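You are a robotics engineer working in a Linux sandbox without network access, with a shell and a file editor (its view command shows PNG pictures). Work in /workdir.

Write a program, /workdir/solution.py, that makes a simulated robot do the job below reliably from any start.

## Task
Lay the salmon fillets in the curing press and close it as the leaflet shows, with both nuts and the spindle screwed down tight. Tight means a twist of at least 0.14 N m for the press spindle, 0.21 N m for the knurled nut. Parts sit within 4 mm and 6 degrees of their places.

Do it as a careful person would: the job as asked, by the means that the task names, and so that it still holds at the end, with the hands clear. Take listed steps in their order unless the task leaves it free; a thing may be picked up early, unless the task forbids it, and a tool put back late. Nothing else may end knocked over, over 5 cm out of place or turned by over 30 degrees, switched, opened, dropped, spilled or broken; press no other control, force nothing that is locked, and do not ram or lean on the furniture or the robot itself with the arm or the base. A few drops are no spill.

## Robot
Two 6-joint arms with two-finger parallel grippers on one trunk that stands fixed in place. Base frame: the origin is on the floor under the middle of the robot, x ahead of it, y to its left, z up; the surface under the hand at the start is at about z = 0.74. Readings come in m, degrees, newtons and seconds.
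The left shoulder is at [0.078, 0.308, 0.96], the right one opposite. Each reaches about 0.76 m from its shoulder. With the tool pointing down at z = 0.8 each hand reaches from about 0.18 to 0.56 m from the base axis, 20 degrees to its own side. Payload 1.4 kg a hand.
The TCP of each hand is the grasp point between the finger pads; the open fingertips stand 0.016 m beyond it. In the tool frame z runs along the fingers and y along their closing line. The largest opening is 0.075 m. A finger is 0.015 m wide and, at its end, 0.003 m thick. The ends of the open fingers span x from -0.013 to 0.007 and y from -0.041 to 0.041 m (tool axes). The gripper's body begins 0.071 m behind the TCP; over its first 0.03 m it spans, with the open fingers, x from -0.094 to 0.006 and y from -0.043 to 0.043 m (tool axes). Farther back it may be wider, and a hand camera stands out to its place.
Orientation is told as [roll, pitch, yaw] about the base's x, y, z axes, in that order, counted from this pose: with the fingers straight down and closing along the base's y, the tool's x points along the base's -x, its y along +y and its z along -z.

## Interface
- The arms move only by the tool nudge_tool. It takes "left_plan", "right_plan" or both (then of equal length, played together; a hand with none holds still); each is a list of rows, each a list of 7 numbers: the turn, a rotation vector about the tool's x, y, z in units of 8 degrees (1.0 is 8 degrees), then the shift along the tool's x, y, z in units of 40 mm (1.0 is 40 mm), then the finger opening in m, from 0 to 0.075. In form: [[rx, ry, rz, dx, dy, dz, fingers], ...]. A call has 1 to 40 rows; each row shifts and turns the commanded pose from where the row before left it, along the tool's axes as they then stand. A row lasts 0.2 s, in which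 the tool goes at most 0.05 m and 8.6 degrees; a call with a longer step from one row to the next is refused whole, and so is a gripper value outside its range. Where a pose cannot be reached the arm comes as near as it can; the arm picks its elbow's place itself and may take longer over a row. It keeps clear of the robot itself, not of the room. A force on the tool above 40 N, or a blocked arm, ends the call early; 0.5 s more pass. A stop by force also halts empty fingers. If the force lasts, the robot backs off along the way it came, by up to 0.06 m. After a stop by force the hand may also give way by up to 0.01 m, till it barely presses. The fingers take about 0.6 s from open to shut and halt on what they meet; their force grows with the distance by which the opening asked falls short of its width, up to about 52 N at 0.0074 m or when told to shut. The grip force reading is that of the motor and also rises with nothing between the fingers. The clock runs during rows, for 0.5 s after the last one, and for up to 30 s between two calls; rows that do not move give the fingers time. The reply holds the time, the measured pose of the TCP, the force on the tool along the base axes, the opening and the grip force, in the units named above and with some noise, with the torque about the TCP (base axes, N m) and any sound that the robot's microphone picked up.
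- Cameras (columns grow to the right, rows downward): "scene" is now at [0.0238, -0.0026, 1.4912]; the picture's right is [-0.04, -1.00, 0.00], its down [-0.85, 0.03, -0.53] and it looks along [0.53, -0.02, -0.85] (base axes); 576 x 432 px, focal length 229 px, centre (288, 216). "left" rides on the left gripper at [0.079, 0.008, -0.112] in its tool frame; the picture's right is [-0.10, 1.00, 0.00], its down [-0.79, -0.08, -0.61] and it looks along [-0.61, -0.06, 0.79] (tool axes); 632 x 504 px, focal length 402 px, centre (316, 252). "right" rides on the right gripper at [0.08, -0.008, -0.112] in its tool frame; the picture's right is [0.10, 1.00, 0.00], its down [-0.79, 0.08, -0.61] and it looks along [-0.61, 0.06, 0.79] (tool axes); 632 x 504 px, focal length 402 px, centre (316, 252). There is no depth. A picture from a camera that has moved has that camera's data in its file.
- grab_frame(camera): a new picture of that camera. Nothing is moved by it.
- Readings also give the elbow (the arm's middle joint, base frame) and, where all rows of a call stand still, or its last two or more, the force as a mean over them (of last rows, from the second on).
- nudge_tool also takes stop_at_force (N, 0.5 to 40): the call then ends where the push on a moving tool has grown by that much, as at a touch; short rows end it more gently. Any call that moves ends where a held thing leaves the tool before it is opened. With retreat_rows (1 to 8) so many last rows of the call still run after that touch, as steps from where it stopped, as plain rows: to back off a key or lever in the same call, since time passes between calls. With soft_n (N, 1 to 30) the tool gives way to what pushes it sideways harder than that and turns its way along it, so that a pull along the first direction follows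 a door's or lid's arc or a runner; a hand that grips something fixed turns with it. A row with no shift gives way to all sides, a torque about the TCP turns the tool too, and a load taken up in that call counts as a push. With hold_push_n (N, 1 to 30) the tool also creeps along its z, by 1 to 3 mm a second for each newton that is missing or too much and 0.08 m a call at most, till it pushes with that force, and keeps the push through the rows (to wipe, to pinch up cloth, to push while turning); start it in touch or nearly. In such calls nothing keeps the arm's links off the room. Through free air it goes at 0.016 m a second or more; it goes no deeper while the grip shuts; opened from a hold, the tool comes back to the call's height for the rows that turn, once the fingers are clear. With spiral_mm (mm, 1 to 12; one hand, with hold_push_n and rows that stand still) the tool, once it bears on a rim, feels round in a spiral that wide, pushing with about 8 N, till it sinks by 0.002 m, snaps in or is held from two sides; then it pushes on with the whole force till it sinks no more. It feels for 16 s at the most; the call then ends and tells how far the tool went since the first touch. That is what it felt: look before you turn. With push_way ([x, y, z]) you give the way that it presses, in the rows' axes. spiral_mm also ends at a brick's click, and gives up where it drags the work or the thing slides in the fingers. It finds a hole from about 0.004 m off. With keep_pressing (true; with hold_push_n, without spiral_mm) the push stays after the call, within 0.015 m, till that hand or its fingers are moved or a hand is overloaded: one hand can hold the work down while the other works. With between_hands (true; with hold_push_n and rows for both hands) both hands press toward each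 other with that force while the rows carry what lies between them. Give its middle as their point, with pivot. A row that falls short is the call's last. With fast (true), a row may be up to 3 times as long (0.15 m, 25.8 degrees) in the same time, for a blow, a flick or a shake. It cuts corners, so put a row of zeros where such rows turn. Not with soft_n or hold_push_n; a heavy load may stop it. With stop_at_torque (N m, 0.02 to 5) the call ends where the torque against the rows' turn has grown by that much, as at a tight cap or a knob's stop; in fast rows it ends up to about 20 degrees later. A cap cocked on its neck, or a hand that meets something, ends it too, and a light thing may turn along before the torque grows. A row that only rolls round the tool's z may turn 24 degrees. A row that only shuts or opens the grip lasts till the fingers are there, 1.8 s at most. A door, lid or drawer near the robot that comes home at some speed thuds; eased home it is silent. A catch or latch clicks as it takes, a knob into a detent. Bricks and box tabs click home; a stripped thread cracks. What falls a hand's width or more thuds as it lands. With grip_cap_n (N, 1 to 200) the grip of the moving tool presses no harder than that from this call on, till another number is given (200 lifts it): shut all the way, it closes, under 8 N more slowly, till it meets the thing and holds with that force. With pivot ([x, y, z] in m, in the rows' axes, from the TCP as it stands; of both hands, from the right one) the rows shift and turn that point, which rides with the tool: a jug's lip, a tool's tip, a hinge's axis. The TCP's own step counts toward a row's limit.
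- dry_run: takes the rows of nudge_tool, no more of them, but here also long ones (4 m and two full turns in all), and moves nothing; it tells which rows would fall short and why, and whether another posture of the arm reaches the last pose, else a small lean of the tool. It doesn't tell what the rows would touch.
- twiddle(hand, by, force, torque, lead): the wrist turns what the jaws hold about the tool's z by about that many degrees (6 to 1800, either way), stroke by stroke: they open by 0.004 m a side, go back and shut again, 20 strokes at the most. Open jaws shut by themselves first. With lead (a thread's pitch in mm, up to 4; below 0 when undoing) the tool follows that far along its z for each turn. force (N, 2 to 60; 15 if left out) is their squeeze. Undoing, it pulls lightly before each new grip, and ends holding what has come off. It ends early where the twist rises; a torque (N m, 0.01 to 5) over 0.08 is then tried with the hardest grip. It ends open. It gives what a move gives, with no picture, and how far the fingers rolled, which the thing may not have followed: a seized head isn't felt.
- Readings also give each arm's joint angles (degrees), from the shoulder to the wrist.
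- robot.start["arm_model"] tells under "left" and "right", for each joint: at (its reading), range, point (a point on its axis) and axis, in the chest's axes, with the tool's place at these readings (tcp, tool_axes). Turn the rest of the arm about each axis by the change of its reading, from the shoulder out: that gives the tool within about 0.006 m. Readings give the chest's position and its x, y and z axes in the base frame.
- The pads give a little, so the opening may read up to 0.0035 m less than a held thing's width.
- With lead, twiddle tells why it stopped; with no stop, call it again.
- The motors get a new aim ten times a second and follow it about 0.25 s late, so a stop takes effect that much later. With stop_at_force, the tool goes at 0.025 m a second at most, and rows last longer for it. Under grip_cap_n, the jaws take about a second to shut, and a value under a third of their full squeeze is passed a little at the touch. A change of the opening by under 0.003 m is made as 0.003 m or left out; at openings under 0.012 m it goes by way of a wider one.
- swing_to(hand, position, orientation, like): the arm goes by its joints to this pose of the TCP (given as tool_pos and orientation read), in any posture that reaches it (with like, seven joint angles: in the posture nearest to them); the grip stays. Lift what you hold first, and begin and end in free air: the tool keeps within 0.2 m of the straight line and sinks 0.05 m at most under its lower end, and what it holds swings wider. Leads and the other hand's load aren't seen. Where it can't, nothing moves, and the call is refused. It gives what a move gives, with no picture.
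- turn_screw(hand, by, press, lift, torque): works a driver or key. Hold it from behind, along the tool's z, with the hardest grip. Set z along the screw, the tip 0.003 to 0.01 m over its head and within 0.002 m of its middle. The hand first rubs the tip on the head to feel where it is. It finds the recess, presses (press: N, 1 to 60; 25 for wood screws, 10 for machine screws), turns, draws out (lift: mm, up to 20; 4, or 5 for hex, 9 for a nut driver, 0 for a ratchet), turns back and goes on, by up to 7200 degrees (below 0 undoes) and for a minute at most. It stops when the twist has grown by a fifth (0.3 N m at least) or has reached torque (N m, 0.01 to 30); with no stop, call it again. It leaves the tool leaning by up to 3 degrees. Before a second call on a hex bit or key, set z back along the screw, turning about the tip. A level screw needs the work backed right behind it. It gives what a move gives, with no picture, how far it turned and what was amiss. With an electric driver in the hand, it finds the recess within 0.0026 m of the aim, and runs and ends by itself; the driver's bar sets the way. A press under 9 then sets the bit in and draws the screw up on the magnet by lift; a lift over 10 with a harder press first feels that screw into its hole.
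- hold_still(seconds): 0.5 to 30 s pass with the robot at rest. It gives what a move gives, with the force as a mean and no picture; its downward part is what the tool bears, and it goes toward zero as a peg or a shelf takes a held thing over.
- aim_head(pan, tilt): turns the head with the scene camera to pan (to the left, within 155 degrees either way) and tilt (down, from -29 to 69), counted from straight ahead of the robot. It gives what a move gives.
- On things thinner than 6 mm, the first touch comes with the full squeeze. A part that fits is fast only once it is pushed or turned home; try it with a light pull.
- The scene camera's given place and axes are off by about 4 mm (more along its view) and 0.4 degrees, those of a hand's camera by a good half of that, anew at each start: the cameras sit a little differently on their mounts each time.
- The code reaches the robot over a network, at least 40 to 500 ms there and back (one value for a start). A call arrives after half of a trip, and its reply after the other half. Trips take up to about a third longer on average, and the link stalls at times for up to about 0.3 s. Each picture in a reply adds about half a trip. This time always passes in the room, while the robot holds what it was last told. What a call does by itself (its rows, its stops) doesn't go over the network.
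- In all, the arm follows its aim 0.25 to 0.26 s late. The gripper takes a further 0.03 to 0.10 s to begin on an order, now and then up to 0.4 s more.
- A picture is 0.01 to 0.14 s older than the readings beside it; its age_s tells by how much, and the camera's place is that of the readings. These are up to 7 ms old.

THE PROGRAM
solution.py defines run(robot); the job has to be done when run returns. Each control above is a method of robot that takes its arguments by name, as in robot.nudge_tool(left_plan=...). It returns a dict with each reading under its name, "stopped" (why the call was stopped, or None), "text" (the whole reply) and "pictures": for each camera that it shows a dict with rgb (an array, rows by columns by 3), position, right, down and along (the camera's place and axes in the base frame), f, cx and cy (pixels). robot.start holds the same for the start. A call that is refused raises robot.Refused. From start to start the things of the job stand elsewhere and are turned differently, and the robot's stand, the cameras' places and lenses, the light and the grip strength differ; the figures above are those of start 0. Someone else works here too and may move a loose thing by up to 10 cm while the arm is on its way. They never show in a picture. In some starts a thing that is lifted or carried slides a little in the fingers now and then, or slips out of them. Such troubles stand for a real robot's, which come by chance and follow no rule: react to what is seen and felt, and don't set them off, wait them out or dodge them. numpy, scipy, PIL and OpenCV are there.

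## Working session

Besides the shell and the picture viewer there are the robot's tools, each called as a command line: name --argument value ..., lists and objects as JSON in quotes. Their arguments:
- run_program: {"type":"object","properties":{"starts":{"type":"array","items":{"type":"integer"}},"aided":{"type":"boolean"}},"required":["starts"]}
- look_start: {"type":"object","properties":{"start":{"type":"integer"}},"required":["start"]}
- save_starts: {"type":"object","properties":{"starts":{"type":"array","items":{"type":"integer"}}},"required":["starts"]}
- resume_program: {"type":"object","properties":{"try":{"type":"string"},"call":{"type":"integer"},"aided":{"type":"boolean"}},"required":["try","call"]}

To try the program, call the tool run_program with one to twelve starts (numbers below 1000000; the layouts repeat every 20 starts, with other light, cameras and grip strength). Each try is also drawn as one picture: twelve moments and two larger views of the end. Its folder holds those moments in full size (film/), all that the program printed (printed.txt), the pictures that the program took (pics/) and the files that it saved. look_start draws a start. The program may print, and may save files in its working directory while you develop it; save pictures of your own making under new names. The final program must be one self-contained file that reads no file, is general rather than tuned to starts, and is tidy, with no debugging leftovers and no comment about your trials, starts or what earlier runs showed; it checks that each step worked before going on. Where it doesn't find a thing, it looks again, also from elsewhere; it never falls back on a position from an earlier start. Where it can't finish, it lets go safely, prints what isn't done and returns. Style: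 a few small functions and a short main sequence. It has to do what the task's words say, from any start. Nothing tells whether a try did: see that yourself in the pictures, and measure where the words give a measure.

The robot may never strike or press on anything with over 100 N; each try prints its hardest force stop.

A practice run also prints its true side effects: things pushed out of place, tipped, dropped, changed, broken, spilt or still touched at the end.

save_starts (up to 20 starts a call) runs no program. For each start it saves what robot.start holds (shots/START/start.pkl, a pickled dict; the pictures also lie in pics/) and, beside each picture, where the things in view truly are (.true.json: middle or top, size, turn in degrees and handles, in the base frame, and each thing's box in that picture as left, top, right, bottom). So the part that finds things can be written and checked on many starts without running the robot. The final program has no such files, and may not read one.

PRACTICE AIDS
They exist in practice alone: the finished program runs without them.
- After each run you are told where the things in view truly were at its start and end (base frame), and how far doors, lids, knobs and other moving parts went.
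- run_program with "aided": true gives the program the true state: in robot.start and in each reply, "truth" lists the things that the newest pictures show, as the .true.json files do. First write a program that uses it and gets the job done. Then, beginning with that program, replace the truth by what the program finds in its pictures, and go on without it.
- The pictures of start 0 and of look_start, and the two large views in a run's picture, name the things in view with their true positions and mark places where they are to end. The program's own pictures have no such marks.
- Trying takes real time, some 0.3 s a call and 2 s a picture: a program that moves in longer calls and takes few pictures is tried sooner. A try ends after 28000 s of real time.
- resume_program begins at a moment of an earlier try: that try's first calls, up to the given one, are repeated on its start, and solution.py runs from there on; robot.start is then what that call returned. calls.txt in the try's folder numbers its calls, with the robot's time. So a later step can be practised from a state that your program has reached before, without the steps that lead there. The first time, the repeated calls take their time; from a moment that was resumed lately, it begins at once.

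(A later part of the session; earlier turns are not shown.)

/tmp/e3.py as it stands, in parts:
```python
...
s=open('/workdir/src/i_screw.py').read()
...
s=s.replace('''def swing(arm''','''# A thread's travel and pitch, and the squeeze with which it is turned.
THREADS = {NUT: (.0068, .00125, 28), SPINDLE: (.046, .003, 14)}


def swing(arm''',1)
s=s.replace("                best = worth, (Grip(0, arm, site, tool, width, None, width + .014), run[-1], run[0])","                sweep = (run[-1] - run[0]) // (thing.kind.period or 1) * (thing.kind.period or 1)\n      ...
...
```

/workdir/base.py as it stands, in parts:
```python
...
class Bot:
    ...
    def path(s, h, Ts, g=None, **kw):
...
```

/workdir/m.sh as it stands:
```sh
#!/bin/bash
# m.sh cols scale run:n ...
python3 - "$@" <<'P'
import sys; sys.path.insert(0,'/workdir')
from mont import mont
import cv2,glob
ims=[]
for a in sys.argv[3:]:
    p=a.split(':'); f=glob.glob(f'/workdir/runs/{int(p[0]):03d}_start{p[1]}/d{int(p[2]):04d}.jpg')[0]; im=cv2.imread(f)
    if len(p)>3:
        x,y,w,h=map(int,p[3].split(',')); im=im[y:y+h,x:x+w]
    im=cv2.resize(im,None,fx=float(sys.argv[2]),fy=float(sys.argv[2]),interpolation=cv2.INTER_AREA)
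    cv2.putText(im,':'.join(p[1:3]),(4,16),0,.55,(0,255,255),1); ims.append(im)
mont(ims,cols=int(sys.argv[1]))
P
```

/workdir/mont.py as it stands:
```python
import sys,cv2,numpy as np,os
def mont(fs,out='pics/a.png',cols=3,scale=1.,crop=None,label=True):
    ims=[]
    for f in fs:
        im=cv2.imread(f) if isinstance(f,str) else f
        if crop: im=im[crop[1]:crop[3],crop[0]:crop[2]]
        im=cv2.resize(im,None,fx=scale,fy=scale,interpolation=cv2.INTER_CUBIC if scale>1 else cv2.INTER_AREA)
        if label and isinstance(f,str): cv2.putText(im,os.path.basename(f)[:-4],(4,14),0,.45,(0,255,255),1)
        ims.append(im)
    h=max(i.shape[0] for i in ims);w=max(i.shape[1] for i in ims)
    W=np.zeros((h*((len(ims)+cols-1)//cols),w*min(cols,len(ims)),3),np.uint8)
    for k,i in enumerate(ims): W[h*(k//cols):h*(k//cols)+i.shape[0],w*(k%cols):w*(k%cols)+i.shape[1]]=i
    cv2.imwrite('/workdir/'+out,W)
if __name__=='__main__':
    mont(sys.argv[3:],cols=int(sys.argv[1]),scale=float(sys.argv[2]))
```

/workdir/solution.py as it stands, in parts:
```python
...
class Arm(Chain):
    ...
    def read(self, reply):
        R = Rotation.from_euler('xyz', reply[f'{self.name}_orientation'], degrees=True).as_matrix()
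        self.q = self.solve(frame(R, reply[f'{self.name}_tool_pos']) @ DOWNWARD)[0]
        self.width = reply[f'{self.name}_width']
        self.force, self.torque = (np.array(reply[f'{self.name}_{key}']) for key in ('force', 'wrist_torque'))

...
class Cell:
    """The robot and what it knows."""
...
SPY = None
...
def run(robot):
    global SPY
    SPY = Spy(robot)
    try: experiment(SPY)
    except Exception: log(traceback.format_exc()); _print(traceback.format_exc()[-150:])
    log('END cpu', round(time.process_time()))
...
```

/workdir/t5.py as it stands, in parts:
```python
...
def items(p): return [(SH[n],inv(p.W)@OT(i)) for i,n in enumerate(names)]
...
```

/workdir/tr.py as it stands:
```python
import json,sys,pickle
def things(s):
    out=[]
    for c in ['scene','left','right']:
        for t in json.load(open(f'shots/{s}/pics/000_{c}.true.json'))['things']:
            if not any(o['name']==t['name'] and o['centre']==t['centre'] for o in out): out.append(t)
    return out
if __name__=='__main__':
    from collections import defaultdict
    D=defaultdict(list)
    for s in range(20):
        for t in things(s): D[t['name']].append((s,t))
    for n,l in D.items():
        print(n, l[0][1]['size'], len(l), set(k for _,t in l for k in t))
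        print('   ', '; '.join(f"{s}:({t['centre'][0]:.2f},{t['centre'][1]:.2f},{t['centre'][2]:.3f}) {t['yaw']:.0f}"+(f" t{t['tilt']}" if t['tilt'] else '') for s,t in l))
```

```bash
cd /workdir && for s in 9 5; do echo == $s; sed -n '/SNAP survey/,/SNAP 0/p' runs/024_start$s/log.txt | cut -c1-165 | sed 's/ | low.*//' | head -48; done
```

```text
== 9
[ 32   71.1] SNAP survey
[ 33   74.4] view l dish dist 0.29 az -176 el 49 2s
[ 35   78.5] look l 0.3s w74.9 dish 0.80 err[-1. -0. -0.] tilt 0/0
[ 35   78.5] TAKE dish [362.7 334.3 739.9] left  cost 0.2 tilt -0 swing 0 open 24 at [ -0.  -57.8  24. ]
[ 37   83.6] look l 0.3s w25.0 dish 0.80 err[-1. -0. -0.] tilt 0/0
[ 39   86.5] look l 0.3s w25.0 dish 0.84 err[-1. -0. -0.] tilt 0/0
[ 42   90.5] look l 0.5s w2.6 dish 0.79 err[-1. -0.  1.] tilt 0/0 inhand [-3.5 57.8 27.5]
[ 46  102.1] look l 0.4s w2.6 dish 0.74 err[-0.  0.  0.] tilt 1/1 inhand [-4.1 57.6 27.6] off [ 1.2  5.8 26.2] turn -0.7 lean 0.9
[ 46  102.1] view r dish dist 0.41 az -103 el 22 1s
[ 48  108.4] look l 0.4s w2.6 dish 0.80 err[-0.  0.  0.] tilt 1/1 inhand [-4.2 57.6 27.6] off [ 0.9  5.8 26.2] turn -0.8 lean 0.8
[ 49  108.4] look r 0.4s w74.9 dish 0.83 err[ 0.  8. -3.] tilt 1/1 inhand [ 4.1 57.7 30.4] off [ 9.2  5.5 23.3] turn -0.1 lean 0.6
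[ 50  111.6] trim [ 5.1 -9.4  6.7]11.3 -> [-0.2  2.1 -1.3]2.9 1 calls
[ 51  111.6] look l 0.4s w2.6 dish 0.68 err[ 0.  7. -2.] tilt 3/2 inhand [ 2.4 57.7 29.8] off [-3.4 -0.4 31.7] turn -1.2 lean 2.7
[ 52  111.6] look r 0.4s w74.9 dish 0.83 err[ 0.  7. -2.] tilt 2/2 inhand [ 2.1 57.7 29.3] off [-3.7 -0.5 32.1] turn -1.1 lean 2.1
[ 53  114.5] trim [-0.3  3.7 -2.1]5.0 -> [ 0.5 -0.4  0.8]2.0 1 calls
[ 54  114.5] look l 0.4s w2.6 dish 0.72 err[ 1.  9. -3.] tilt 2/1 inhand [ 1.8 57.7 29. ] off [ 0.2  1.1 29.5] turn -0.9 lean 2.0
[ 55  114.5] look r 0.2s w74.9 dish 0.87 err[ 1.  9. -3.] tilt 1/1 inhand [ 1.9 57.7 28.9] off [ 0.2  1.1 29.5] turn -0.8 lean 1.5
[ 57  117.7] look l 0.4s w2.6 dish 0.78 err[-0.  7. -2.] tilt 1/1 inhand [ 1.6 57.7 28.7] off [-2.2  1.3 11.8] turn -0.3 lean 1.0
[ 58  117.7] look r 0.4s w74.9 dish 0.80 err[-0.  7. -2.] tilt 1/1 inhand [ 1.5 57.7 28.8] off [-2.4  1.4 11.6] turn -0.3 lean 0.8
[ 59  120.6] trim [1.5 2.4 0.4]3.1 -> [ 0.1  0.9 -0.7]1.4 1 calls
[ 61  122.5] look l 0.4s w2.6 dish 0.76 err[ 1.  8. -3.] tilt 1/1 inhand [ 1.1 57.7 28.5] off [-1.   2.5  5.3] turn 0.0 lean 1.5
[ 62  122.5] look r 0.2s w74.9 dish 0.87 err[-0.  7. -3.] tilt 1/1 inhand [ 1.1 57.8 28.2] off [-1.1  2.5  5.4] turn -0.0 lean 0.8
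[ 64  126.8] trim [ 2.5  1.1 -3.4]3.5 -> [ 1.  -0.4 -2. ]2.0 2 calls
[ 67  130.2] look r 0.3s w74.9 dish 0.72 err[ 1. 13. -4.] tilt 1/3 off [ 4.4 -0.1  1. ] turn -0.1 lean 0.9
[ 68  135.9] view l dish dist 0.29 az 148 el 43 2s
[ 70  141.4] look l 0.6s w74.6 dish 0.76 err[ 3. -0. -3.] tilt 3/3 off [-9.1 -2.5  2. ] turn -0.9 lean 3.0
[ 70  141.4] PRINT curing dish: the curing dish has moved
[ 70  141.4] view l dish dist 0.29 az 147 el 43 2s
[ 72  146.2] look l 0.4s w74.6 dish 0.67 err[ 3.  1. -3.] tilt 3/3 off [-8.4 -3.   1.8] turn -1.2 lean 3.3
[ 72  146.2] NOT SEATED dish [-8.4 -3.   1.8] turn -1.2 lean 3.3
[ 72  146.2] TAKE dish [457.   43.3 765.9] left  cost 0.2 tilt 10 swing 0 open 24 at [ -0.  -57.8  24. ]
[ 74  151.4] look l 0.3s w24.0 dish 0.83 err[ 0.  1. -1.] tilt 3/3 off [-8.4  0.3  3.8] turn -0.9 lean 3.0
[ 75  153.6] trim [-6.4 -1.8  1.9]7.0 -> [-0.6 -1.4  0.8]1.9 1 calls
[ 77  155.9] look l 0.2s w24.0 dish 0.85 err[ 0.  1. -1.] tilt 3/3 off [-8.2  0.5  4. ] turn -0.9 lean 3.0
[ 78  157.9] trim [-3.2  1.7  0.7]3.8 -> [-0.1 -0.5 -0.5]0.6 1 calls
[ 81  161.3] look l 0.4s w2.6 dish 0.74 err[-0. -0.  0.] tilt 3/2 inhand [ 0.2 57.4 29.2] off [-7.2  5.1 36.5] turn -1.0 lean 3.2
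[ 85  168.3] look l 0.2s w2.6 dish 0.83 err[ 0. -0. -0.] tilt 0/1 inhand [-0.1 57.4 29.1] off [-2.3  2.9 28.6] turn -0.3 lean 0.5
[ 85  168.3] view r dish dist 0.41 az -103 el 22 1s
[ 87  174.9] look l 0.2s w2.6 dish 0.87 err[ 0. -0. -0.] tilt 0/1 inhand [-0.4 57.4 29. ] off [-2.5  3.  28.8] turn -0.4 lean 0.4
[ 88  174.9] look r 0.4s w74.9 dish 0.81 err[ 1.  9. -3.] tilt 2/1 inhand [ 9.4 57.5 30. ] off [ 6.9  2.7 26.2] turn 0.7 lean 1.6
[ 89  177.6] trim [ 2.5 -6.9  3.8]8.4 -> [ 0.9 -0.8  1.6]1.8 1 calls
[ 90  177.6] look l 0.4s w2.6 dish 0.65 err[ 0.  5. -2.] tilt 3/1 inhand [ 5.2 57.2 30. ] off [-2.9  1.  29.3] turn -0.5 lean 2.9
[ 91  177.6] look r 0.4s w74.9 dish 0.72 err[ 0.  3. -1.] tilt 1/1 inhand [ 3.8 57.4 28.5] off [-4.1  0.8 30.5] turn -0.6 lean 0.7
[ 92  180.5] trim [ 0.9  4.1 -0.5]4.8 -> [-0.6  0.5 -0.4]1.0 1 calls
[ 93  180.5] look l 0.4s w2.6 dish 0.73 err[ 0.  4. -1.] tilt 1/1 inhand [ 3.2 57.3 28.7] off [-1.  -0.1 30.5] turn -0.3 lean 1.0
[ 94  180.5] look r 0.4s w74.9 dish 0.83 err[ 1. 10. -4.] tilt 1/1 inhand [10.2 57.6 30.7] off [ 5.5 -0.4 27.4] turn 0.4 lean 1.3
[ 95  183.4] trim [-0.6 -5.5  2.6]6.2 -> [-0.1 -0.8  0.9]1.4 1 calls
[ 97  185.4] look l 0.4s w2.6 dish 0.70 err[ 0.  5. -3.] tilt 4/0 inhand [ 4.8 57.  30.3] off [-3.2  2.8 10.5] turn -0.5 lean 3.6
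== 5
[ 32   66.7] SNAP survey
[ 33   70.0] view l dish dist 0.29 az -125 el 43 2s
[ 35   74.3] look l 0.3s w75.0 dish 0.75 err[ 1.  0. -0.] tilt 0/0
[ 35   74.3] TAKE dish [371.  415.5 739.9] left  cost 0.2 tilt -0 swing 0 open 24 at [ -0.  -57.8  24. ]
[ 37   78.4] look l 0.4s w24.1 dish 0.76 err[ 1.  0. -0.] tilt 0/0
[ 38   80.4] trim [2.5 0.2 1.9]2.7 -> [ 0.4 -0.2  0.6]0.6 1 calls
[ 40   82.6] look l 0.4s w24.1 dish 0.87 err[ 2.  0. -0.] tilt 0/0
[ 41   84.6] trim [ 2.4 -0.8  1.6]2.7 -> [-1.1 -0.4 -0.5]1.3 1 calls
[ 44   87.8] look l 0.3s w2.7 dish 0.86 err[ 1.  3. -1.] tilt 1/0 inhand [-5.  57.3 29.6]
[ 48   99.3] look l 0.2s w2.7 dish 0.84 err[ 1. -2. -1.] tilt 1/2 inhand [-3.9 57.5 28.8] off [-0.5  5.8 26.8] turn -0.0 lean 1.0
[ 48   99.3] view r dish dist 0.41 az -100 el 22 1s
[ 50  105.5] look l 0.2s w2.7 dish 0.87 err[ 1. -1. -1.] tilt 1/2 inhand [-3.5 57.6 28.5] off [-0.2  5.7 27. ] turn -0.0 lean 0.9
[ 51  105.5] look r 0.3s w75.0 dish 0.84 err[ 1.  6. -2.] tilt 2/2 inhand [ 3.9 57.3 29.6] off [ 7.2  5.9 25.9] turn 1.2 lean 1.6
[ 52  107.8] trim [ 6.  -7.1  4.1]10.9 -> [-0.   0.5  1. ]1.8 1 calls
[ 53  107.8] look l 0.5s w2.7 dish 0.77 err[-0.  4. -1.] tilt 1/1 inhand [ 1.5 57.5 28.7] off [-2.6 -0.5 29.7] turn -0.2 lean 1.4
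[ 54  107.8] look r 0.2s w75.0 dish 0.86 err[-0.  5. -1.] tilt 1/1 inhand [ 2.3 57.6 28.6] off [-1.8 -0.7 29.8] turn -0.2 lean 1.2
[ 56  110.8] look l 0.2s w2.7 dish 0.86 err[ 0.  5. -1.] tilt 1/1 inhand [ 1.7 57.5 28.5] off [-1.6  2.  11.1] turn -0.1 lean 0.7
[ 57  110.8] look r 0.2s w75.0 dish 0.88 err[ 0.  4. -1.] tilt 0/1 inhand [ 1.5 57.5 28.1] off [-1.8  2.  11.5] turn -0.2 lean 0.4
[ 59  114.6] trim [2.  1.9 0.5]2.9 -> [0.9 0.  1.7]1.4 2 calls
[ 61  116.2] look l 0.5s w2.7 dish 0.79 err[-0.  3. -1.] tilt 2/1 inhand [ 0.2 57.6 27.6] off [-1.3  2.2  6.4] turn -0.1 lean 2.0
[ 62  116.2] look r 0.4s w75.0 dish 0.81 err[-0.  3. -0.] tilt 1/1 inhand [ 0.3 57.7 27.3] off [-1.2  2.   6.7] turn -0.1 lean 1.3
[ 65  121.8] trim [ 2.   1.3 -4.7]4.2 -> [ 1.4 -0.1 -2.8]2.4 3 calls
[ 68  125.1] look r 0.3s w75.0 dish 0.79 err[ 1. 10. -3.] tilt 2/3 off [5.7 1.  1.7] turn -0.2 lean 1.5
[ 69  130.8] view l dish dist 0.29 az 122 el 43 2s
[ 72  136.7] look l 0.4s w75.0 dish 0.64 err[ 1. 10. -3.] tilt 2/3 off [5.5 0.7 1.8] turn -0.0 lean 1.6
[ 72  136.7] NOT SEATED dish [5.5 0.7 1.8] turn -0.0 lean 1.6
[ 72  136.7] TAKE dish [484.3 122.5 765.8] left  cost 0.3 tilt 10 swing 0 open 24 at [ -0.  -57.8  24. ]
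[ 74  140.8] look l 0.3s w24.3 dish 0.82 err[ 1.  9. -3.] tilt 2/3 off [4.8 0.9 2.5] turn 0.0 lean 1.9
[ 75  142.8] trim [-1.9  0.4 -1.4]2.1 -> [-1.3  1.4 -1.2]2.0 1 calls
[ 77  145.0] look l 0.4s w24.3 dish 0.83 err[ 1.  9. -2.] tilt 2/3 off [4.5 0.9 2.7] turn 0.0 lean 2.1
[ 80  148.8] look l 0.4s w2.7 dish 0.79 err[ 1.  9. -1.] tilt 3/2 inhand [ 0.2 57.6 27.8] off [ 5.9  4.2 35.4] turn -0.0 lean 2.6
[ 84  155.1] look l 0.2s w2.7 dish 0.86 err[ 1.  9. -1.] tilt 0/1 inhand [ 0.2 57.6 27.7] off [ 1.3  1.5 30.1] turn 0.2 lean 0.3
[ 84  155.1] view r dish dist 0.41 az -100 el 22 1s
[ 86  161.5] look l 0.2s w2.7 dish 0.86 err[ 1.  9. -1.] tilt 0/1 inhand [ 0.2 57.6 27.7] off [ 1.3  1.5 30. ] turn 0.2 lean 0.3
[ 87  161.5] look r 0.4s w75.0 dish 0.81 err[ 1.  8. -2.] tilt 1/1 inhand [-0.8 57.6 27.9] off [ 0.2  1.6 29.6] turn 0.3 lean 0.6
[ 89  164.5] look l 0.4s w2.7 dish 0.80 err[ 0.  7. -1.] tilt 0/1 inhand [-1.  57.6 27.9] off [ 0.5  1.8 11.7] turn 0.2 lean 0.4
[ 90  164.5] look r 0.2s w75.0 dish 0.94 err[ 0.  6. -2.] tilt 0/1 inhand [-2.6 57.7 28.3] off [-1.3  1.7 11.4] turn 0.2 lean 0.5
[ 91  166.8] trim [1.7 1.4 0.6]2.3 -> [ 1.   1.  -0.1]1.7 1 calls
[ 93  168.4] look l 0.2s w2.7 dish 0.85 err[-0.  4. -3.] tilt 2/2 inhand [-3.4 57.7 27.7] off [-2.3  1.6  4.6] turn -0.1 lean 2.2
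[ 94  168.4] look r 0.2s w75.0 dish 0.90 err[-0.  4. -2.] tilt 2/2 inhand [-3.5 57.9 27.5] off [-2.3  1.1  4.8] turn -0.1 lean 1.7
[ 98  174.9] trim [ 1.   2.3 -2.8]3.8 -> [-1.5  2.  -0.5]3.6 4 calls
[101  178.3] look r 0.3s w75.0 dish 0.78 err[ 0.  9. -4.] tilt 1/3 off [ 1.8 -1.5  1.5] turn 0.0 lean 1.4
[102  184.2] view l dish dist 0.29 az 122 el 43 2s
[104  188.8] look l 0.4s w75.0 dish 0.72 err[ 1. -1. -1.] tilt 3/3 off [-9.3 -1.9  3.8] turn -0.0 lean 2.9
[104  188.8] PRINT curing dish: the curing dish has moved
[104  188.8] view l dish dist 0.29 az 121 el 43 2s
[106  193.1] look l 0.4s w75.0 dish 0.75 err[ 1. -2. -1.] tilt 3/3 off [-9.6 -1.9  3.7] turn -0.1 lean 3.0
[106  193.1] NOT SEATED dish [-9.6 -1.9  3.7] turn -0.1 lean 3.0
```

```bash
cd /workdir && ./m.sh 2 0.8 24:9:49:200,100,900,700 24:9:48:200,0,900,700 24:5:51:200,100,900,700 24:5:72:200,100,900,700
```

```text
(no output)
```

View /workdir/pics/a.png

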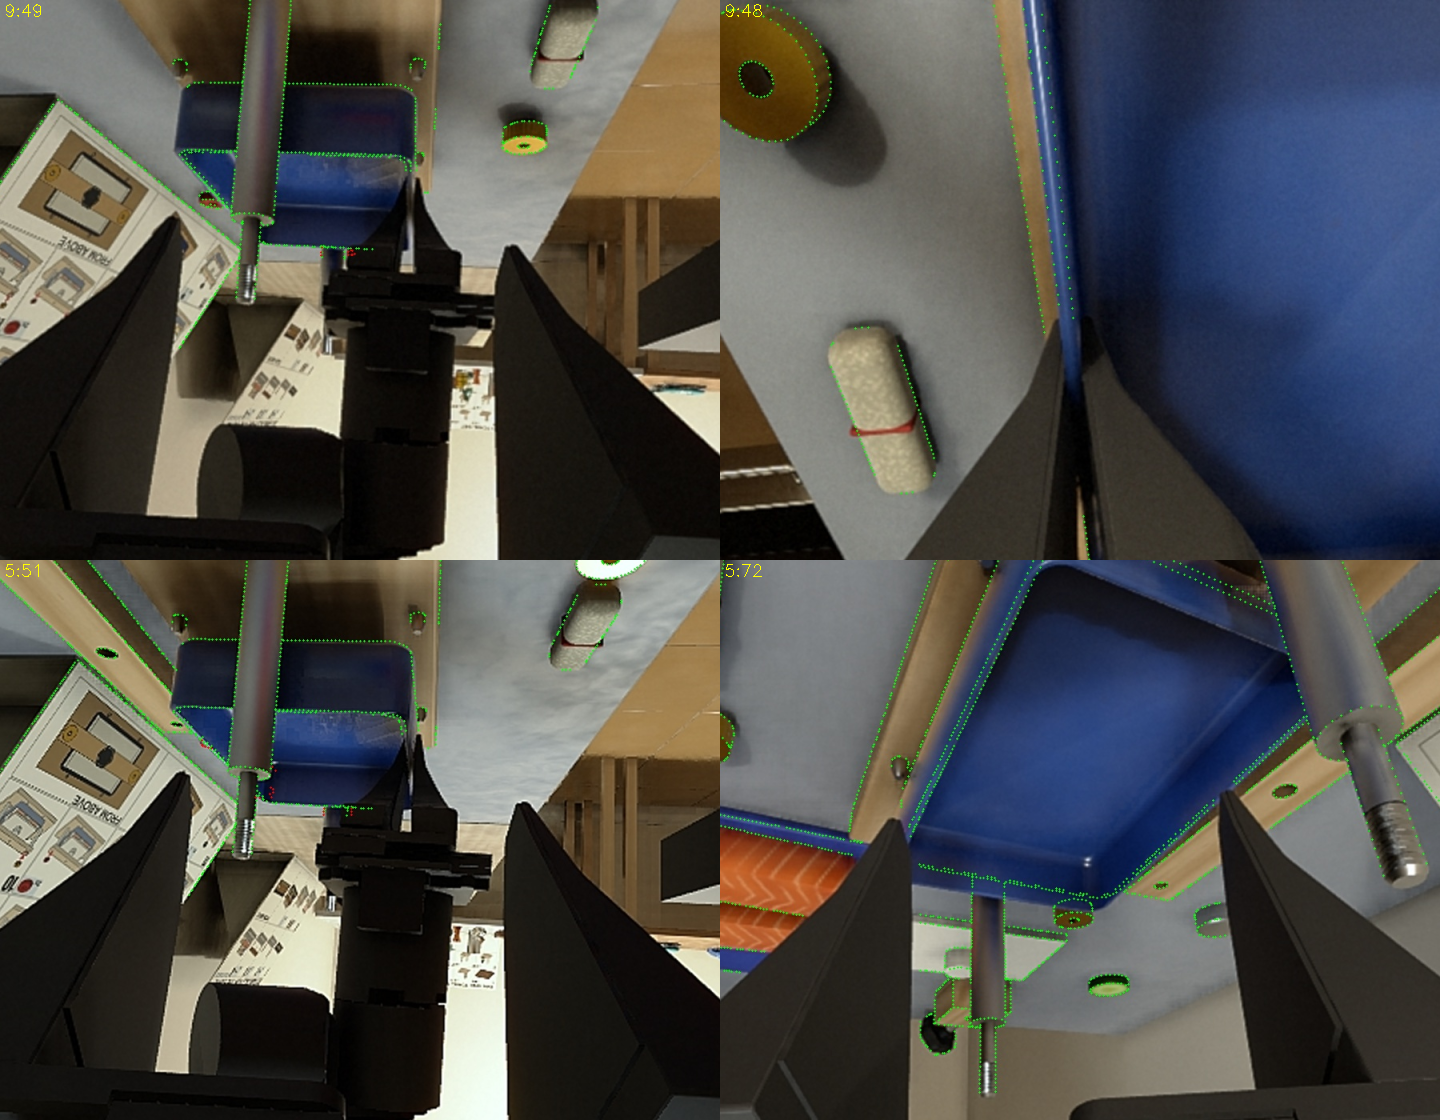

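```bash
cd /workdir && ls runs/024_start9/pics | head -8; ls runs/024_start9/pics | wc -l; ./m.sh 2 2.0 24:9:49:360,180,380,260 24:5:72:560,360,380,260 24:9:35:300,100,380,260 24:9:35:600,300,380,260; cat t5.py | head -80
```

```text
000_left.json
000_left.png
000_right.json
000_right.png
000_scene.json
000_scene.png
002_left.json
002_left.png
174
from vis import *
from tr import things
from mont import mont
import sys
sets=[]
mounts={}
for run,st in (('runs/006_start3',3),('runs/006_start23',23)):
    P=loadlog(run)
    for h in SIDE: mounts[st,h]=fit_mount([p for p in P if p.h==h][0],h,.075)
    for p in P:
        if 'cal' in p.name: p.st=st; sets.append(p)
for p in loadlog('runs/005_start3')[8:30]: p.st=3; p.name='a'+p.name; sets.append(p)
TH=[t for t in things(3) if t['name'] in pieces(GEO)]+[dict(name='knurled nut',centre=c,yaw=0,foot_top_z=[.74]) for c in ([.346,.072],[.368,-.062])]
names=[t['name'] for t in TH]
O0=np.array([[*t['centre'][:2],np.radians(t['yaw'])] for t in TH]); O=O0.copy()
def OT(i): return TF(rot([0,0,O[i,2]]),[*O[i,:2],TH[i]['foot_top_z'][0]])
G=dict(GEO); keys=list(G); g0=np.array([G[k] for k in keys],float)
known='bl bw ml mw mh pl pw kD nD cD lD pH pB dl dW dh rl rw rh kh nh ch lh'.split()
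SH={k:Shape(v) for k,v in pieces(G).items()}; CN={k:s.counts for k,s in SH.items()}
def items(p): return [(SH[n],inv(p.W)@OT(i)) for i,n in enumerate(names)]
def thin(u):
    return np.unique(np.round(u/2.5).astype(int)@[1,1000],return_index=True)[1]
def collect(p):
    it=items(p); out=[]
    for i,(sh,C) in enumerate(it):
        k=p.seen(sh,C,it[:i]+it[i+1:])
        if len(k): out.append((i,k[thin(p.project(sh,C,k)[0])]))
    return out
for p in sets:
    set_mask(p,mounts[p.st,p.h],.075); p.tool=p.T@inv(MOUNT[p.h]); p.W0=p.tool@mounts[p.st,p.h]; Gm=grad_maps(p); best=None
    for ry in (-2,0,2):
      for rx in (0,2.5,5):
        piv=inv(mounts[p.st,p.h])[:3,3]
        p.W=p.W0@TF(p=piv)@TF(Rx(-rx)@Rz(ry))@TF(p=-piv); it=items(p)
        un=[p.project(*it[i],k) for i,k in collect(p)]; u=np.vstack([a for a,b in un]); n=np.vstack([b for a,b in un])
        d,sc=slide(Gm,u[::2],n[::2],24,2)
        if best is None or sc>best[0]: best=(sc,p.W@TF(rot([d[1]/402,-d[0]/402,0])))
    p.W=best[1]
ng=len(keys); no=3*len(TH)
for it_,reach in enumerate((10,8,6,6,5,5,4,4,3,3,3,2,2)):
    free=it_>=3
    if free:
        dSH={}
        for k in keys:
            G2=dict(G); G2[k]+=.01; p2=pieces(G2); p1=pieces(G)
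            for n in SH:
                if any(not np.array_equal(a[0],b[0]) or a[1:3]!=b[1:3] for a,b in zip(p1[n],p2[n])): dSH[n,k]=(Shape(p2[n],CN[n]).P-SH[n].P)/.01
    N=ng+no+6*len(sets); H=np.zeros((N,N)); b=np.zeros(N)
    for pi,p in enumerate(sets):
        it=items(p); p.r=[]
        if it_ in (0,2,4,7,10): p.ks=collect(p)
        for i,k in p.ks:
            sh,C=it[i]; u,n=p.project(sh,C,k); d,g=p.edges(u,n,reach); w=np.minimum(g/.08,1)**2/(1+(d/(.3*reach))**2)**2*.3*p.clear(u)
            J=jac(p,app(C,sh.P[k]),n); gl=J[:,:3]@C[:3,:3]; gw=J[:,:3]@p.W[:3,:3].T
            cols=[-J]; idx=list(ng+no+6*pi+np.arange(6))
            if free:
                cols+=[gw[:,:2],np.cross(sh.P[k],gl)[:,2:]]; idx+=list(ng+3*i+np.arange(3))
                for j,kk in enumerate(keys):
                    if (names[i],kk) in dSH: cols.append((dSH[names[i],kk][k]*gl).sum(1)[:,None]); idx.append(j)
            J=np.hstack(cols); H[np.ix_(idx,idx)]+=J.T@(J*w[:,None]); b[idx]+=J.T@(w*d); p.r+=list(d[g>.04])
    pr=np.r_[[1/.1**2 if k in known else 1/3**2 for k in keys],np.tile([1/.0003**2,1/.0003**2,1/.005**2],len(TH)),np.tile([1/.01**2]*3+[1/.05**2]*3,len(sets))]
    x=np.r_[[G[k] for k in keys]-g0,(O-O0).ravel(),np.zeros(6*len(sets))]
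    dx=np.linalg.solve(H+np.diag(pr),b-pr*x)
    for j,k in enumerate(keys): G[k]+=dx[j]
    O+=dx[ng:ng+no].reshape(-1,3)
    for pi,p in enumerate(sets): p.W=p.W@twist(dx[ng+no+6*pi:][:6])
    SH={k:Shape(v,CN[k]) for k,v in pieces(G).items()}
print({k:round(float(v),1) for k,v in G.items()})
print(np.round([np.mean(np.abs(p.r)<.7) for p in sets],2))
out=[]
for p in sets: out.append(dict(st=p.st,h=p.h,name=p.name,tool=p.tool,true=p.W@inv(mounts[p.st,p.h]),W=p.W,q=np.mean(np.abs(p.r)<.7),last=p.e['last'],cmd=p.e['cmd'][p.h]))
pickle.dump((out,G,O,names),open('calib.pkl','wb'))
mont([draw(p,items(p),S=2)[:500] for p in [sets[88+i] for i in (0,2,8,15)]],cols=1,scale=.8)
```

View /workdir/pics/a.png

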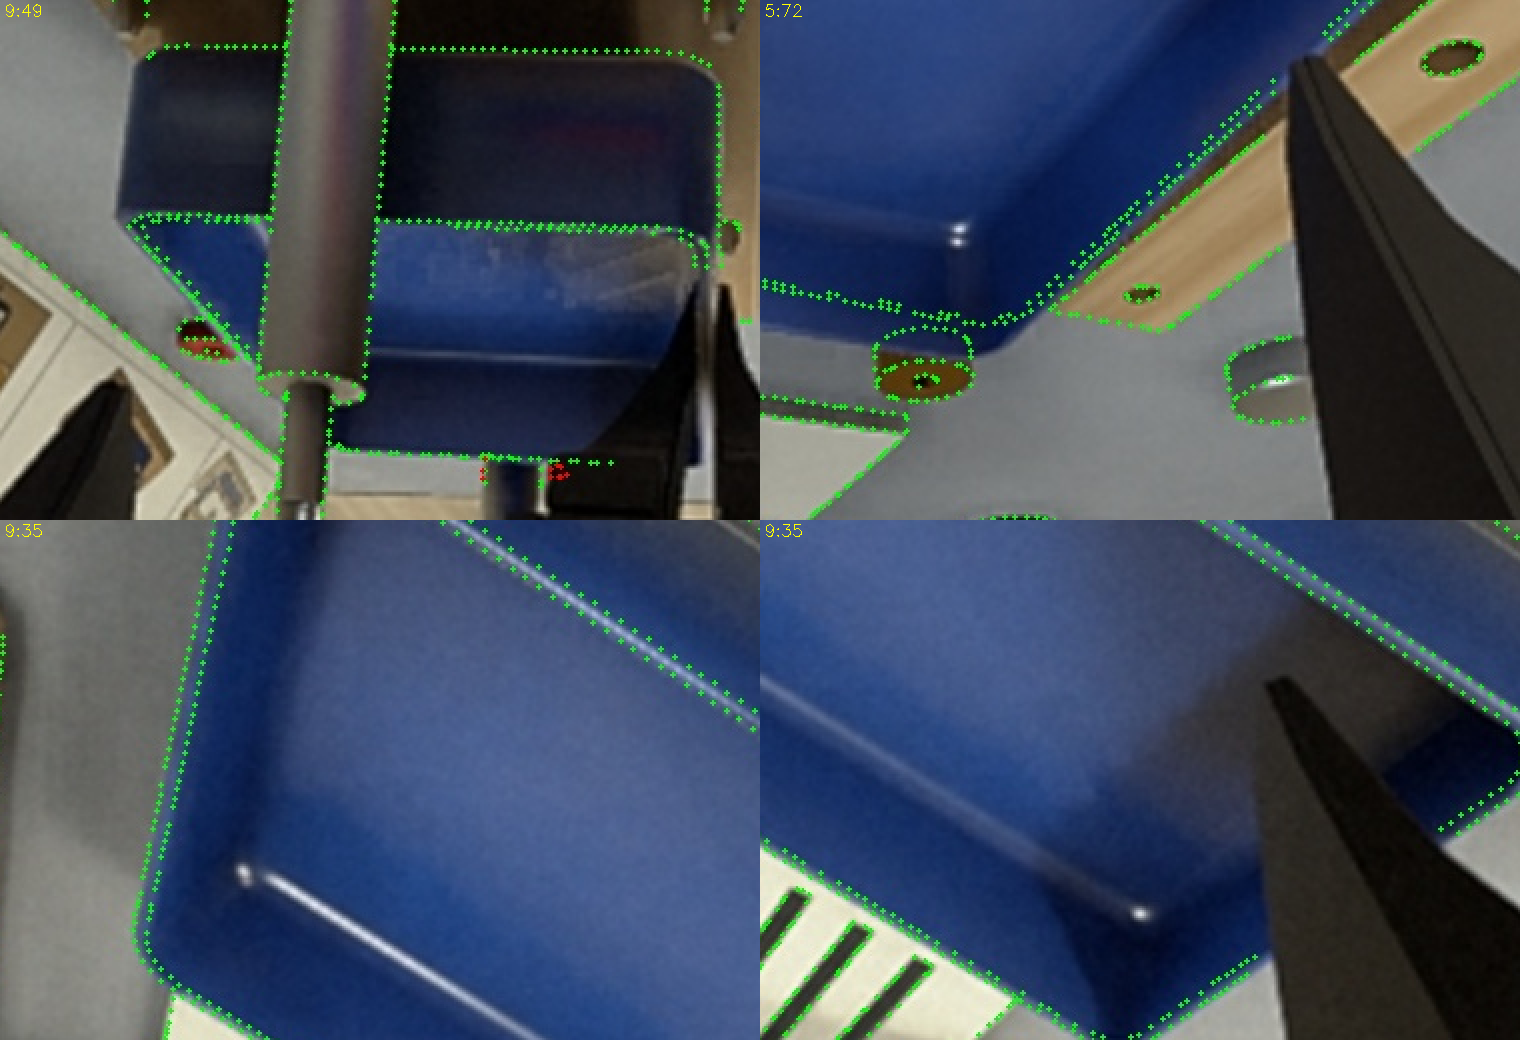

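```bash
cd /workdir && ls runs/024_start9 | grep -v "^d0" ; ls runs/024_start9/pics | tail -4; cat runs/024_start9/pics/049_right.json; echo; sed -n 95,100p runs/024_start9/calls_full.txt | cut -c1-1200; head -5 runs/024_start9/calls.txt | cut -c1-300
```

```text
calls.txt
calls_full.txt
film
film.png
lag.txt
log.txt
pics
printed.txt
snap_215.9.pkl
snap_71.1.pkl
solution.py
224_left.json
224_left.png
225_right.json
225_right.png

48 grab_frame {'camera': 'left'} 
    taken
49 grab_frame {'camera': 'right'} 
    taken
50 nudge_tool {'left_plan': 5} 
    time: 111.6 | left_tool_pos: [0.3975, 0.0452, 0.826] | left_orientation: [2.4, -3.7, -92.4] | left_force: [1.0, 0.5, -0.9] | left_mean force: [-1.66, 1.68, -2.03] | left_wrist_torque: [0.0, 0.07, 0.03] | left_width: 0.0026 | left_grasp_force: 57.9 | left_joint angles: [41.1, 41.8, 0.0, 82.5, 51.6, 88.6, -51.2] | left_elbow: [0.208, 0.171, 1.1571] | right_tool_pos: [0.3945, -0.1801, 0.9189] | right_orientation: [2.2, -45.5, 75.8] | right_force: [-2.6, 1.7, 0.4] | right_mean force: [-2.51, -0.24, 0.89] | right_wrist_torque: [-0.07, 0.07, -0.07] | right_width: 0.0749 | right_grasp_force: 0.1 | right_joint angles: [6.0, 9.0, 0.0, 114.0, 40.3, 47.0, -64.1] | right_elbow: [0.1211, -0.2941, 1.221] | left joints allow a turn about the tool's z of: [60.0, -170.0] | chest position: [-0.0, 0.0, 0.9599] | chest axes: [[1.0, 0.0, 0.0], [0.0, 1.0, 0.0], [0.0, 0.0, 1.0]] | head pan, tilt: [-0.1, 53.9]
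1 3.3 s nudge_tool
2 3.5 s grab_frame
3 7.2 s nudge_tool
4 10.3 s nudge_tool
5 10.5 s grab_framecat: runs/024_start9/pics/049_right.json: No such file or directory
```

```bash
cd /workdir && ls runs/024_start9/pics | grep png | tr '\n' ' ' | cut -c1-700; echo; cat runs/024_start9/pics/225_right.json; echo; wc -l runs/024_start9/calls.txt; tail -3 runs/024_start9/calls.txt; grep -c "^[0-9]" runs/024_start9/calls_full.txt; ls runs/024_start3/pics | grep -c png; grep -c grab_frame runs/024_start3/calls.txt; cat runs/024_start9/pics/000_left.json; du -sh runs; df -h /workdir | tail -1
```

```text
000_left.png 000_right.png 000_scene.png 002_left.png 006_right.png 010_scene.png 013_left.png 014_left.png 016_left.png 019_left.png 021_left.png 024_left.png 028_right.png 029_right.png 032_right.png 035_right.png 037_right.png 040_right.png 045_left.png 048_left.png 050_left.png 054_left.png 059_left.png 062_left.png 063_right.png 065_left.png 066_right.png 069_left.png 070_right.png 072_left.png 073_right.png 077_left.png 078_right.png 084_right.png 088_left.png 091_left.png 093_left.png 097_left.png 101_left.png 106_left.png 109_left.png 110_right.png 112_left.png 113_right.png 115_left.png 116_right.png 120_left.png 121_right.png 124_left.png 125_right.png 127_left.png 128_right.png 13

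{"position": [0.3897, -0.237, 0.9491], "right": [-0.9846, 0.1688, -0.0451], "down": [-0.023, 0.1301, 0.9913], "along": [0.1732, 0.977, -0.1241], "f": 401.9, "cx": 316.0, "cy": 252.0, "age_s": 0.016}
193 runs/024_start9/calls.txt
191 345.4 s grab_frame
192 346.6 s grab_frame
193 353.8 s nudge_tool
193
431
428
{"position": [0.2406, 0.1039, 1.0795], "right": [0.1101, 0.9938, -0.0109], "down": [0.785, -0.0802, 0.6144], "along": [0.6097, -0.0762, -0.789], "f": 401.9, "cx": 316.0, "cy": 252.0, "age_s": 0.034}3.9G	runs
/dev/vda        252G  5.8G   76G   8% /
```

```bash
cd /workdir && for i in 19 20 21 22 23 24 26 27 28 29 30; do echo "== t$i $(wc -l < t$i.py)"; head -c 330 t$i.py; echo; done; cat lib.py | head -40
```

```text
== t19 12
from lib import *
im=np.full((1200,1900,3),255,np.uint8); cols=[(255,0,0),(0,150,0),(0,0,255)]
for c,s in zip(cols,(14,1,25)):
    D=pickle.load(open(f'runs/009_start{s}/steps.pkl','rb')); A=np.array([d[2] for d in D]); Q=np.array([d[3] for d in D]); L=A-Q
    for j in range(6):
        y0=100+200*j; P=np.c_[20+np.arange(len(L))
== t20 16
from lib import *
from tr import things
ims=[]
R=pickle.load(open('surv.pkl','rb'))
for s in STARTS:
    w,V,C,T=R[s]; S=700
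    im=np.full((int(.72*S),int(1.3*S),3),255,np.uint8)
    px=lambda p:np.int32(np.c_[(.65-p[:,1])*S,(.95-p[:,0])*S])
    cv2.polylines(im,[cv2.convexHull(px(w.grid))],True,(0,0,0),1)
    for y in (.3,-.3)
== t21 90
from lib import *
V,TH=pickle.load(open('runs/017_start0/views.pkl','rb'))
G=dict(bl=280,bw=150,b0=3.6,b1=24,br=2.4,pd=17.9,p1=128.4,sd=7.7,gd=6.5,g1=28,gx=60,gy=64.6,gX=97.6,sx=118,
 dl=184,dw=118,dr=11,d1=36,il=179,iw=113,ir=8.5,el=183,ew=117,e0=1,
 rl=172,rw=106,r1=8.3,sl=5,sw=79,tx=84.2,tw=32,tt=3,t1=58,
 al=69.5,aw=22,a0=0,
== t22 21
from lib import *
for run in ['runs/006_start3','runs/006_start23']+sorted(glob.glob('runs/007*'))[:4]:
  L=[e for e in pickle.load(open(run+'/log.pkl','rb')) if e['kind']=='move']
  for h in ('left','right'):
    c=Chain(h,Belief()); D=[];TAU=[];G=[];Q=[]
    for e in L:
        r=e['last']
        if e['h']!=h or r['stopped']:
== t23 24
from lib import *
import re
b=Belief(); A={n:Chain(n,b) for n in ('left','right')}
def skel(arm,q):
    L=arm.links(q)
    return np.vstack([apply(L[6],[[0,0,0],[-.02,0,-.04],[-.044,0,-.08],[-.044,0,-.125],[-.044,0,-.166],[.06,0,-.112]]),apply(L[3],[[0,0,0],[0,0,-.04]]),apply(L[2],np.linspace([0,0,0],[.22,0,.06],6))])
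out=[]
for
== t24 13
from t18 import *
ims=[]
for s in (2,17):
    w,V,C,T=R[s]
    for t in T:
        if 'spindle' in t['name'] or 'block' in t['name']: print(s,t)
    for i in (8,9):
        rgb,f,c,cam,free,q,name=V[i]; im=rgb[...,::-1].copy()
        for t in w.of(BLOCK)+w.of(SPINDLE):
            P=apply(inv(cam)@t.place,t.kind.edges[:,:3]); u
== t26 3
import t11
from lib import *
w,V,C,T=t11.survey(2)

== t27 5
import pickle,numpy as np,sys
np.set_printoptions(precision=2,suppress=True,linewidth=220,sign=' ')
D=pickle.load(open(sys.argv[1],'rb'))
for tag,n,t,c,offs,q,j,F,M in D:
    if n==sys.argv[2] and tag.startswith(sys.argv[3]): print(f'{tag:16s}{t:6.1f}',len(offs),offs[-1],'q',q-c,'d',q-c-offs[-1],F)

== t28 9
from lib import *
np.set_printoptions(precision=2,suppress=True,linewidth=220,sign=' ')
D=pickle.load(open(sys.argv[1],'rb')); b=Belief(); A={n:Chain(n,b) for n in('left','right')}
for tag,n,t,c,offs,q,j,F,M in D:
    if n==sys.argv[2] and any(tag.startswith(x) for x in sys.argv[3:]):
        a=A[n]; L=a.links(q); J=a.axes(L); t
== t29 19
from lib import *
np.set_printoptions(precision=2,suppress=True,linewidth=220,sign=' ')
b=Belief(); A={n:Chain(n,b) for n in('left','right')}
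for s in (0,27):
  D=pickle.load(open(f'runs/023_start{s}/ident.pkl','rb'))
  for n in A:
    for P in '01':
        R=[d for d in D if d[1]==n and d[0]==P+' stair']; d=np.array([r[5]-r[3]
== t30 22
from lib import *
from scipy.optimize import least_squares
np.set_printoptions(precision=2,suppress=True,linewidth=220,sign=' ')
b=Belief(); A={n:Chain(n,b) for n in('left','right')}
S=[]
for s in (0,27):
  D=pickle.load(open(f'runs/023_start{s}/ident.pkl','rb'))
  for n in A:
    R=[d for d in D if d[1]==n]
    for i,(a,c) in e
import os,sys,pickle,json,glob,time
for f in sorted(glob.glob('/workdir/src/*.py')): exec(compile(open(f).read(),f,'exec'))
np.set_printoptions(precision=3,suppress=True,linewidth=170)
from mont import mont
import base as B_
def pics(run):
    L=[e for e in pickle.load(open(f'{run}/log.pkl','rb')) if e['kind']=='pic']
    for e in L: e['cam']['rgb']=cv2.imread(f"{run}/{e['file']}")[...,::-1].copy()
    return L
def truth(L):
    out=[]
    for e in L:
        for t in (e.get('truth') or []):
            if not any(o['name']==t['name'] and np.allclose(o['centre'],t['centre'],atol=.003) for o in out): out.append(t)
    return out
def top(view,z=.748,res=.002,x=(.25,.95),y=(-.65,.65)):
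    Y,X=np.meshgrid(np.arange(y[1],y[0],-res),np.arange(x[1],x[0],-res))
    u=view.pixels(apply(inv(view.owner.camera),np.dstack([X,Y,0*X+z]))).astype(np.float32)
    return cv2.remap(view.rgb[...,::-1],u[...,0],u[...,1],cv2.INTER_CUBIC)
def overlay(view,things,S=1,col=(0,255,0),im=None,only=None):
    if im is None: im=cv2.resize(view.rgb[...,::-1],None,fx=S,fy=S,interpolation=cv2.INTER_CUBIC)
    for t in only or things:
        P,D=view.outline(t,things)
        for u in view.pixels(apply(inv(view.owner.camera)@t.pose,P)):
            x,y=np.round((u+.5)*S-.5).astype(int)
            if 0<=y<im.shape[0] and 0<=x<im.shape[1]: im[y,x]=col
    return im
STARTS=(0,1,2,5,6,9,12,13,14,17)
KINDS={k.name:k for k in list(globals().values()) if isinstance(k,Kind)}
def true_place(t):
    k=KINDS[t['name']]; yaw=t['yaw']+(90 if k in (FILLET,SACHET) else 0)
    if k is SPINDLE: return None
    return shift(*t['centre'][:2],t['centre'][2]-t['size'][2]/2)@spin('z',yaw)
import copyreg
def kind_named(n): return KINDS[n]
copyreg.pickle(Kind,lambda k:(kind_named,(k.name,)))
```

```bash
cd /workdir && cat > rec.py <<'E'
def record(cell):
    S = cell.stock; car = lambda t: None if t.carrier is None else t.carrier.name if t.held else 'base'
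    return dict(cov=cell.world.belief.cov.astype(np.float32), head=(cell.head.error.copy(), cell.head.told, cell.head.white),
                arms=[dict(error=a.error.copy(), mount=a.mount, q=a.q.copy(), width=a.width, white=a.white, opening=a.opening, load=S.index(a.load) if a.load else None) for a in cell.arms],
                things=[(t.place.copy(), car(t), t in cell.world.things) for t in S], rim=cell.world.rim)
_look0 = Cell.look
def look(cell, arm, sought=None):
    pre = record(cell); r = _look0(cell, arm, sought); post = record(cell); del post['cov']
    os.makedirs('rec', exist_ok=True)
    with open(f'rec/{SPY.calls:04d}.pkl', 'wb') as f:
        pickle.dump(dict(pre=pre, post=post, arm=arm.name, sought=cell.stock.index(sought) if sought else None, shares={cell.stock.index(t): s for t, s in r.items()}, truth=SPY.truth), f)
    return r
Cell.look = look
E
cat > rp.py <<'E'
"""replays a recorded try through its own solution.py, writing rec/*.pkl"""
import sys, os, re, json, glob, numpy as np, cv2 as _cv
RUN = os.path.abspath(sys.argv[1]); OUT = '/tmp/rp/' + os.path.basename(RUN); os.makedirs(OUT, exist_ok=True); os.makedirs(RUN + '/rec', exist_ok=True)
if not os.path.exists(OUT + '/rec'): os.symlink(RUN + '/rec', OUT + '/rec')
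exec(compile(open(RUN + '/solution.py').read() + '\n' + open('/workdir/rec.py').read(), 'solution.py', 'exec'))
os.chdir(OUT); open('log.txt', 'w')
L = open(RUN + '/calls_full.txt').read().split('\n'); CALLS = [(a.split()[1], b.strip()) for a, b in zip(L[::2], L[1::2])]
PICS = sorted(glob.glob(RUN + '/pics/*.png'), key=lambda f: int(os.path.basename(f).split('_')[0]))
def pic(f): return dict({k: np.array(v) if isinstance(v, list) else v for k, v in json.load(open(f[:-3] + 'json')).items()}, rgb=_cv.imread(f)[..., ::-1].copy())
class Fake:
    Refused = KeyError
    def __init__(s):
        s.i, s.p = 0, 3; s.start = pickle.load(open(f"/workdir/shots/{RUN.split('_start')[1]}/start.pkl", 'rb'))
    def __getattr__(s, name):
        def call(**k):
            n, text = CALLS[s.i]; s.i += 1
            if n != name: raise SystemExit(f'diverged at {s.i}: {name} for {n}')
            if name == 'grab_frame':
                f = PICS[s.p]; s.p += 1; assert k['camera'] in f; return dict(pictures={k['camera']: pic(f)}, text='')
            r = dict(text=text, stopped=None)
            for part in text.split(' | '):
                if part.startswith('stopped in'): r['stopped'] = part
                try: r[part.split(': ')[0]] = json.loads(part.split(': ')[1])
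                except Exception: pass
            return r
        return call
cv2.imwrite = lambda *a: 0
run(Fake())
E
(python3 rp.py runs/024_start9 2>&1 | tail -3; diff <(cut -c1-60 /tmp/rp/024_start9/log.txt | sed 's/ [0-9.]*s / /') <(cut -c1-60 runs/024_start9/log.txt| sed 's/ [0-9.]*s / /') | head -6; tail -2 /tmp/rp/024_start9/log.txt)
```

```text
  File "solution.py", line 1788, in install
Trouble: the drain rack is not in its place

13c13
< [ 35   78.5] look l w74.9 dish 0.80  | low:
---
> [ 35   78.5] look l w74.9 dish 0.80 err[-1. -0. -0.] ti
15,18c15,18
< [ 37   83.6] look l w25.0 dish 0.80  | low:

[193  353.8] END cpu 101
```

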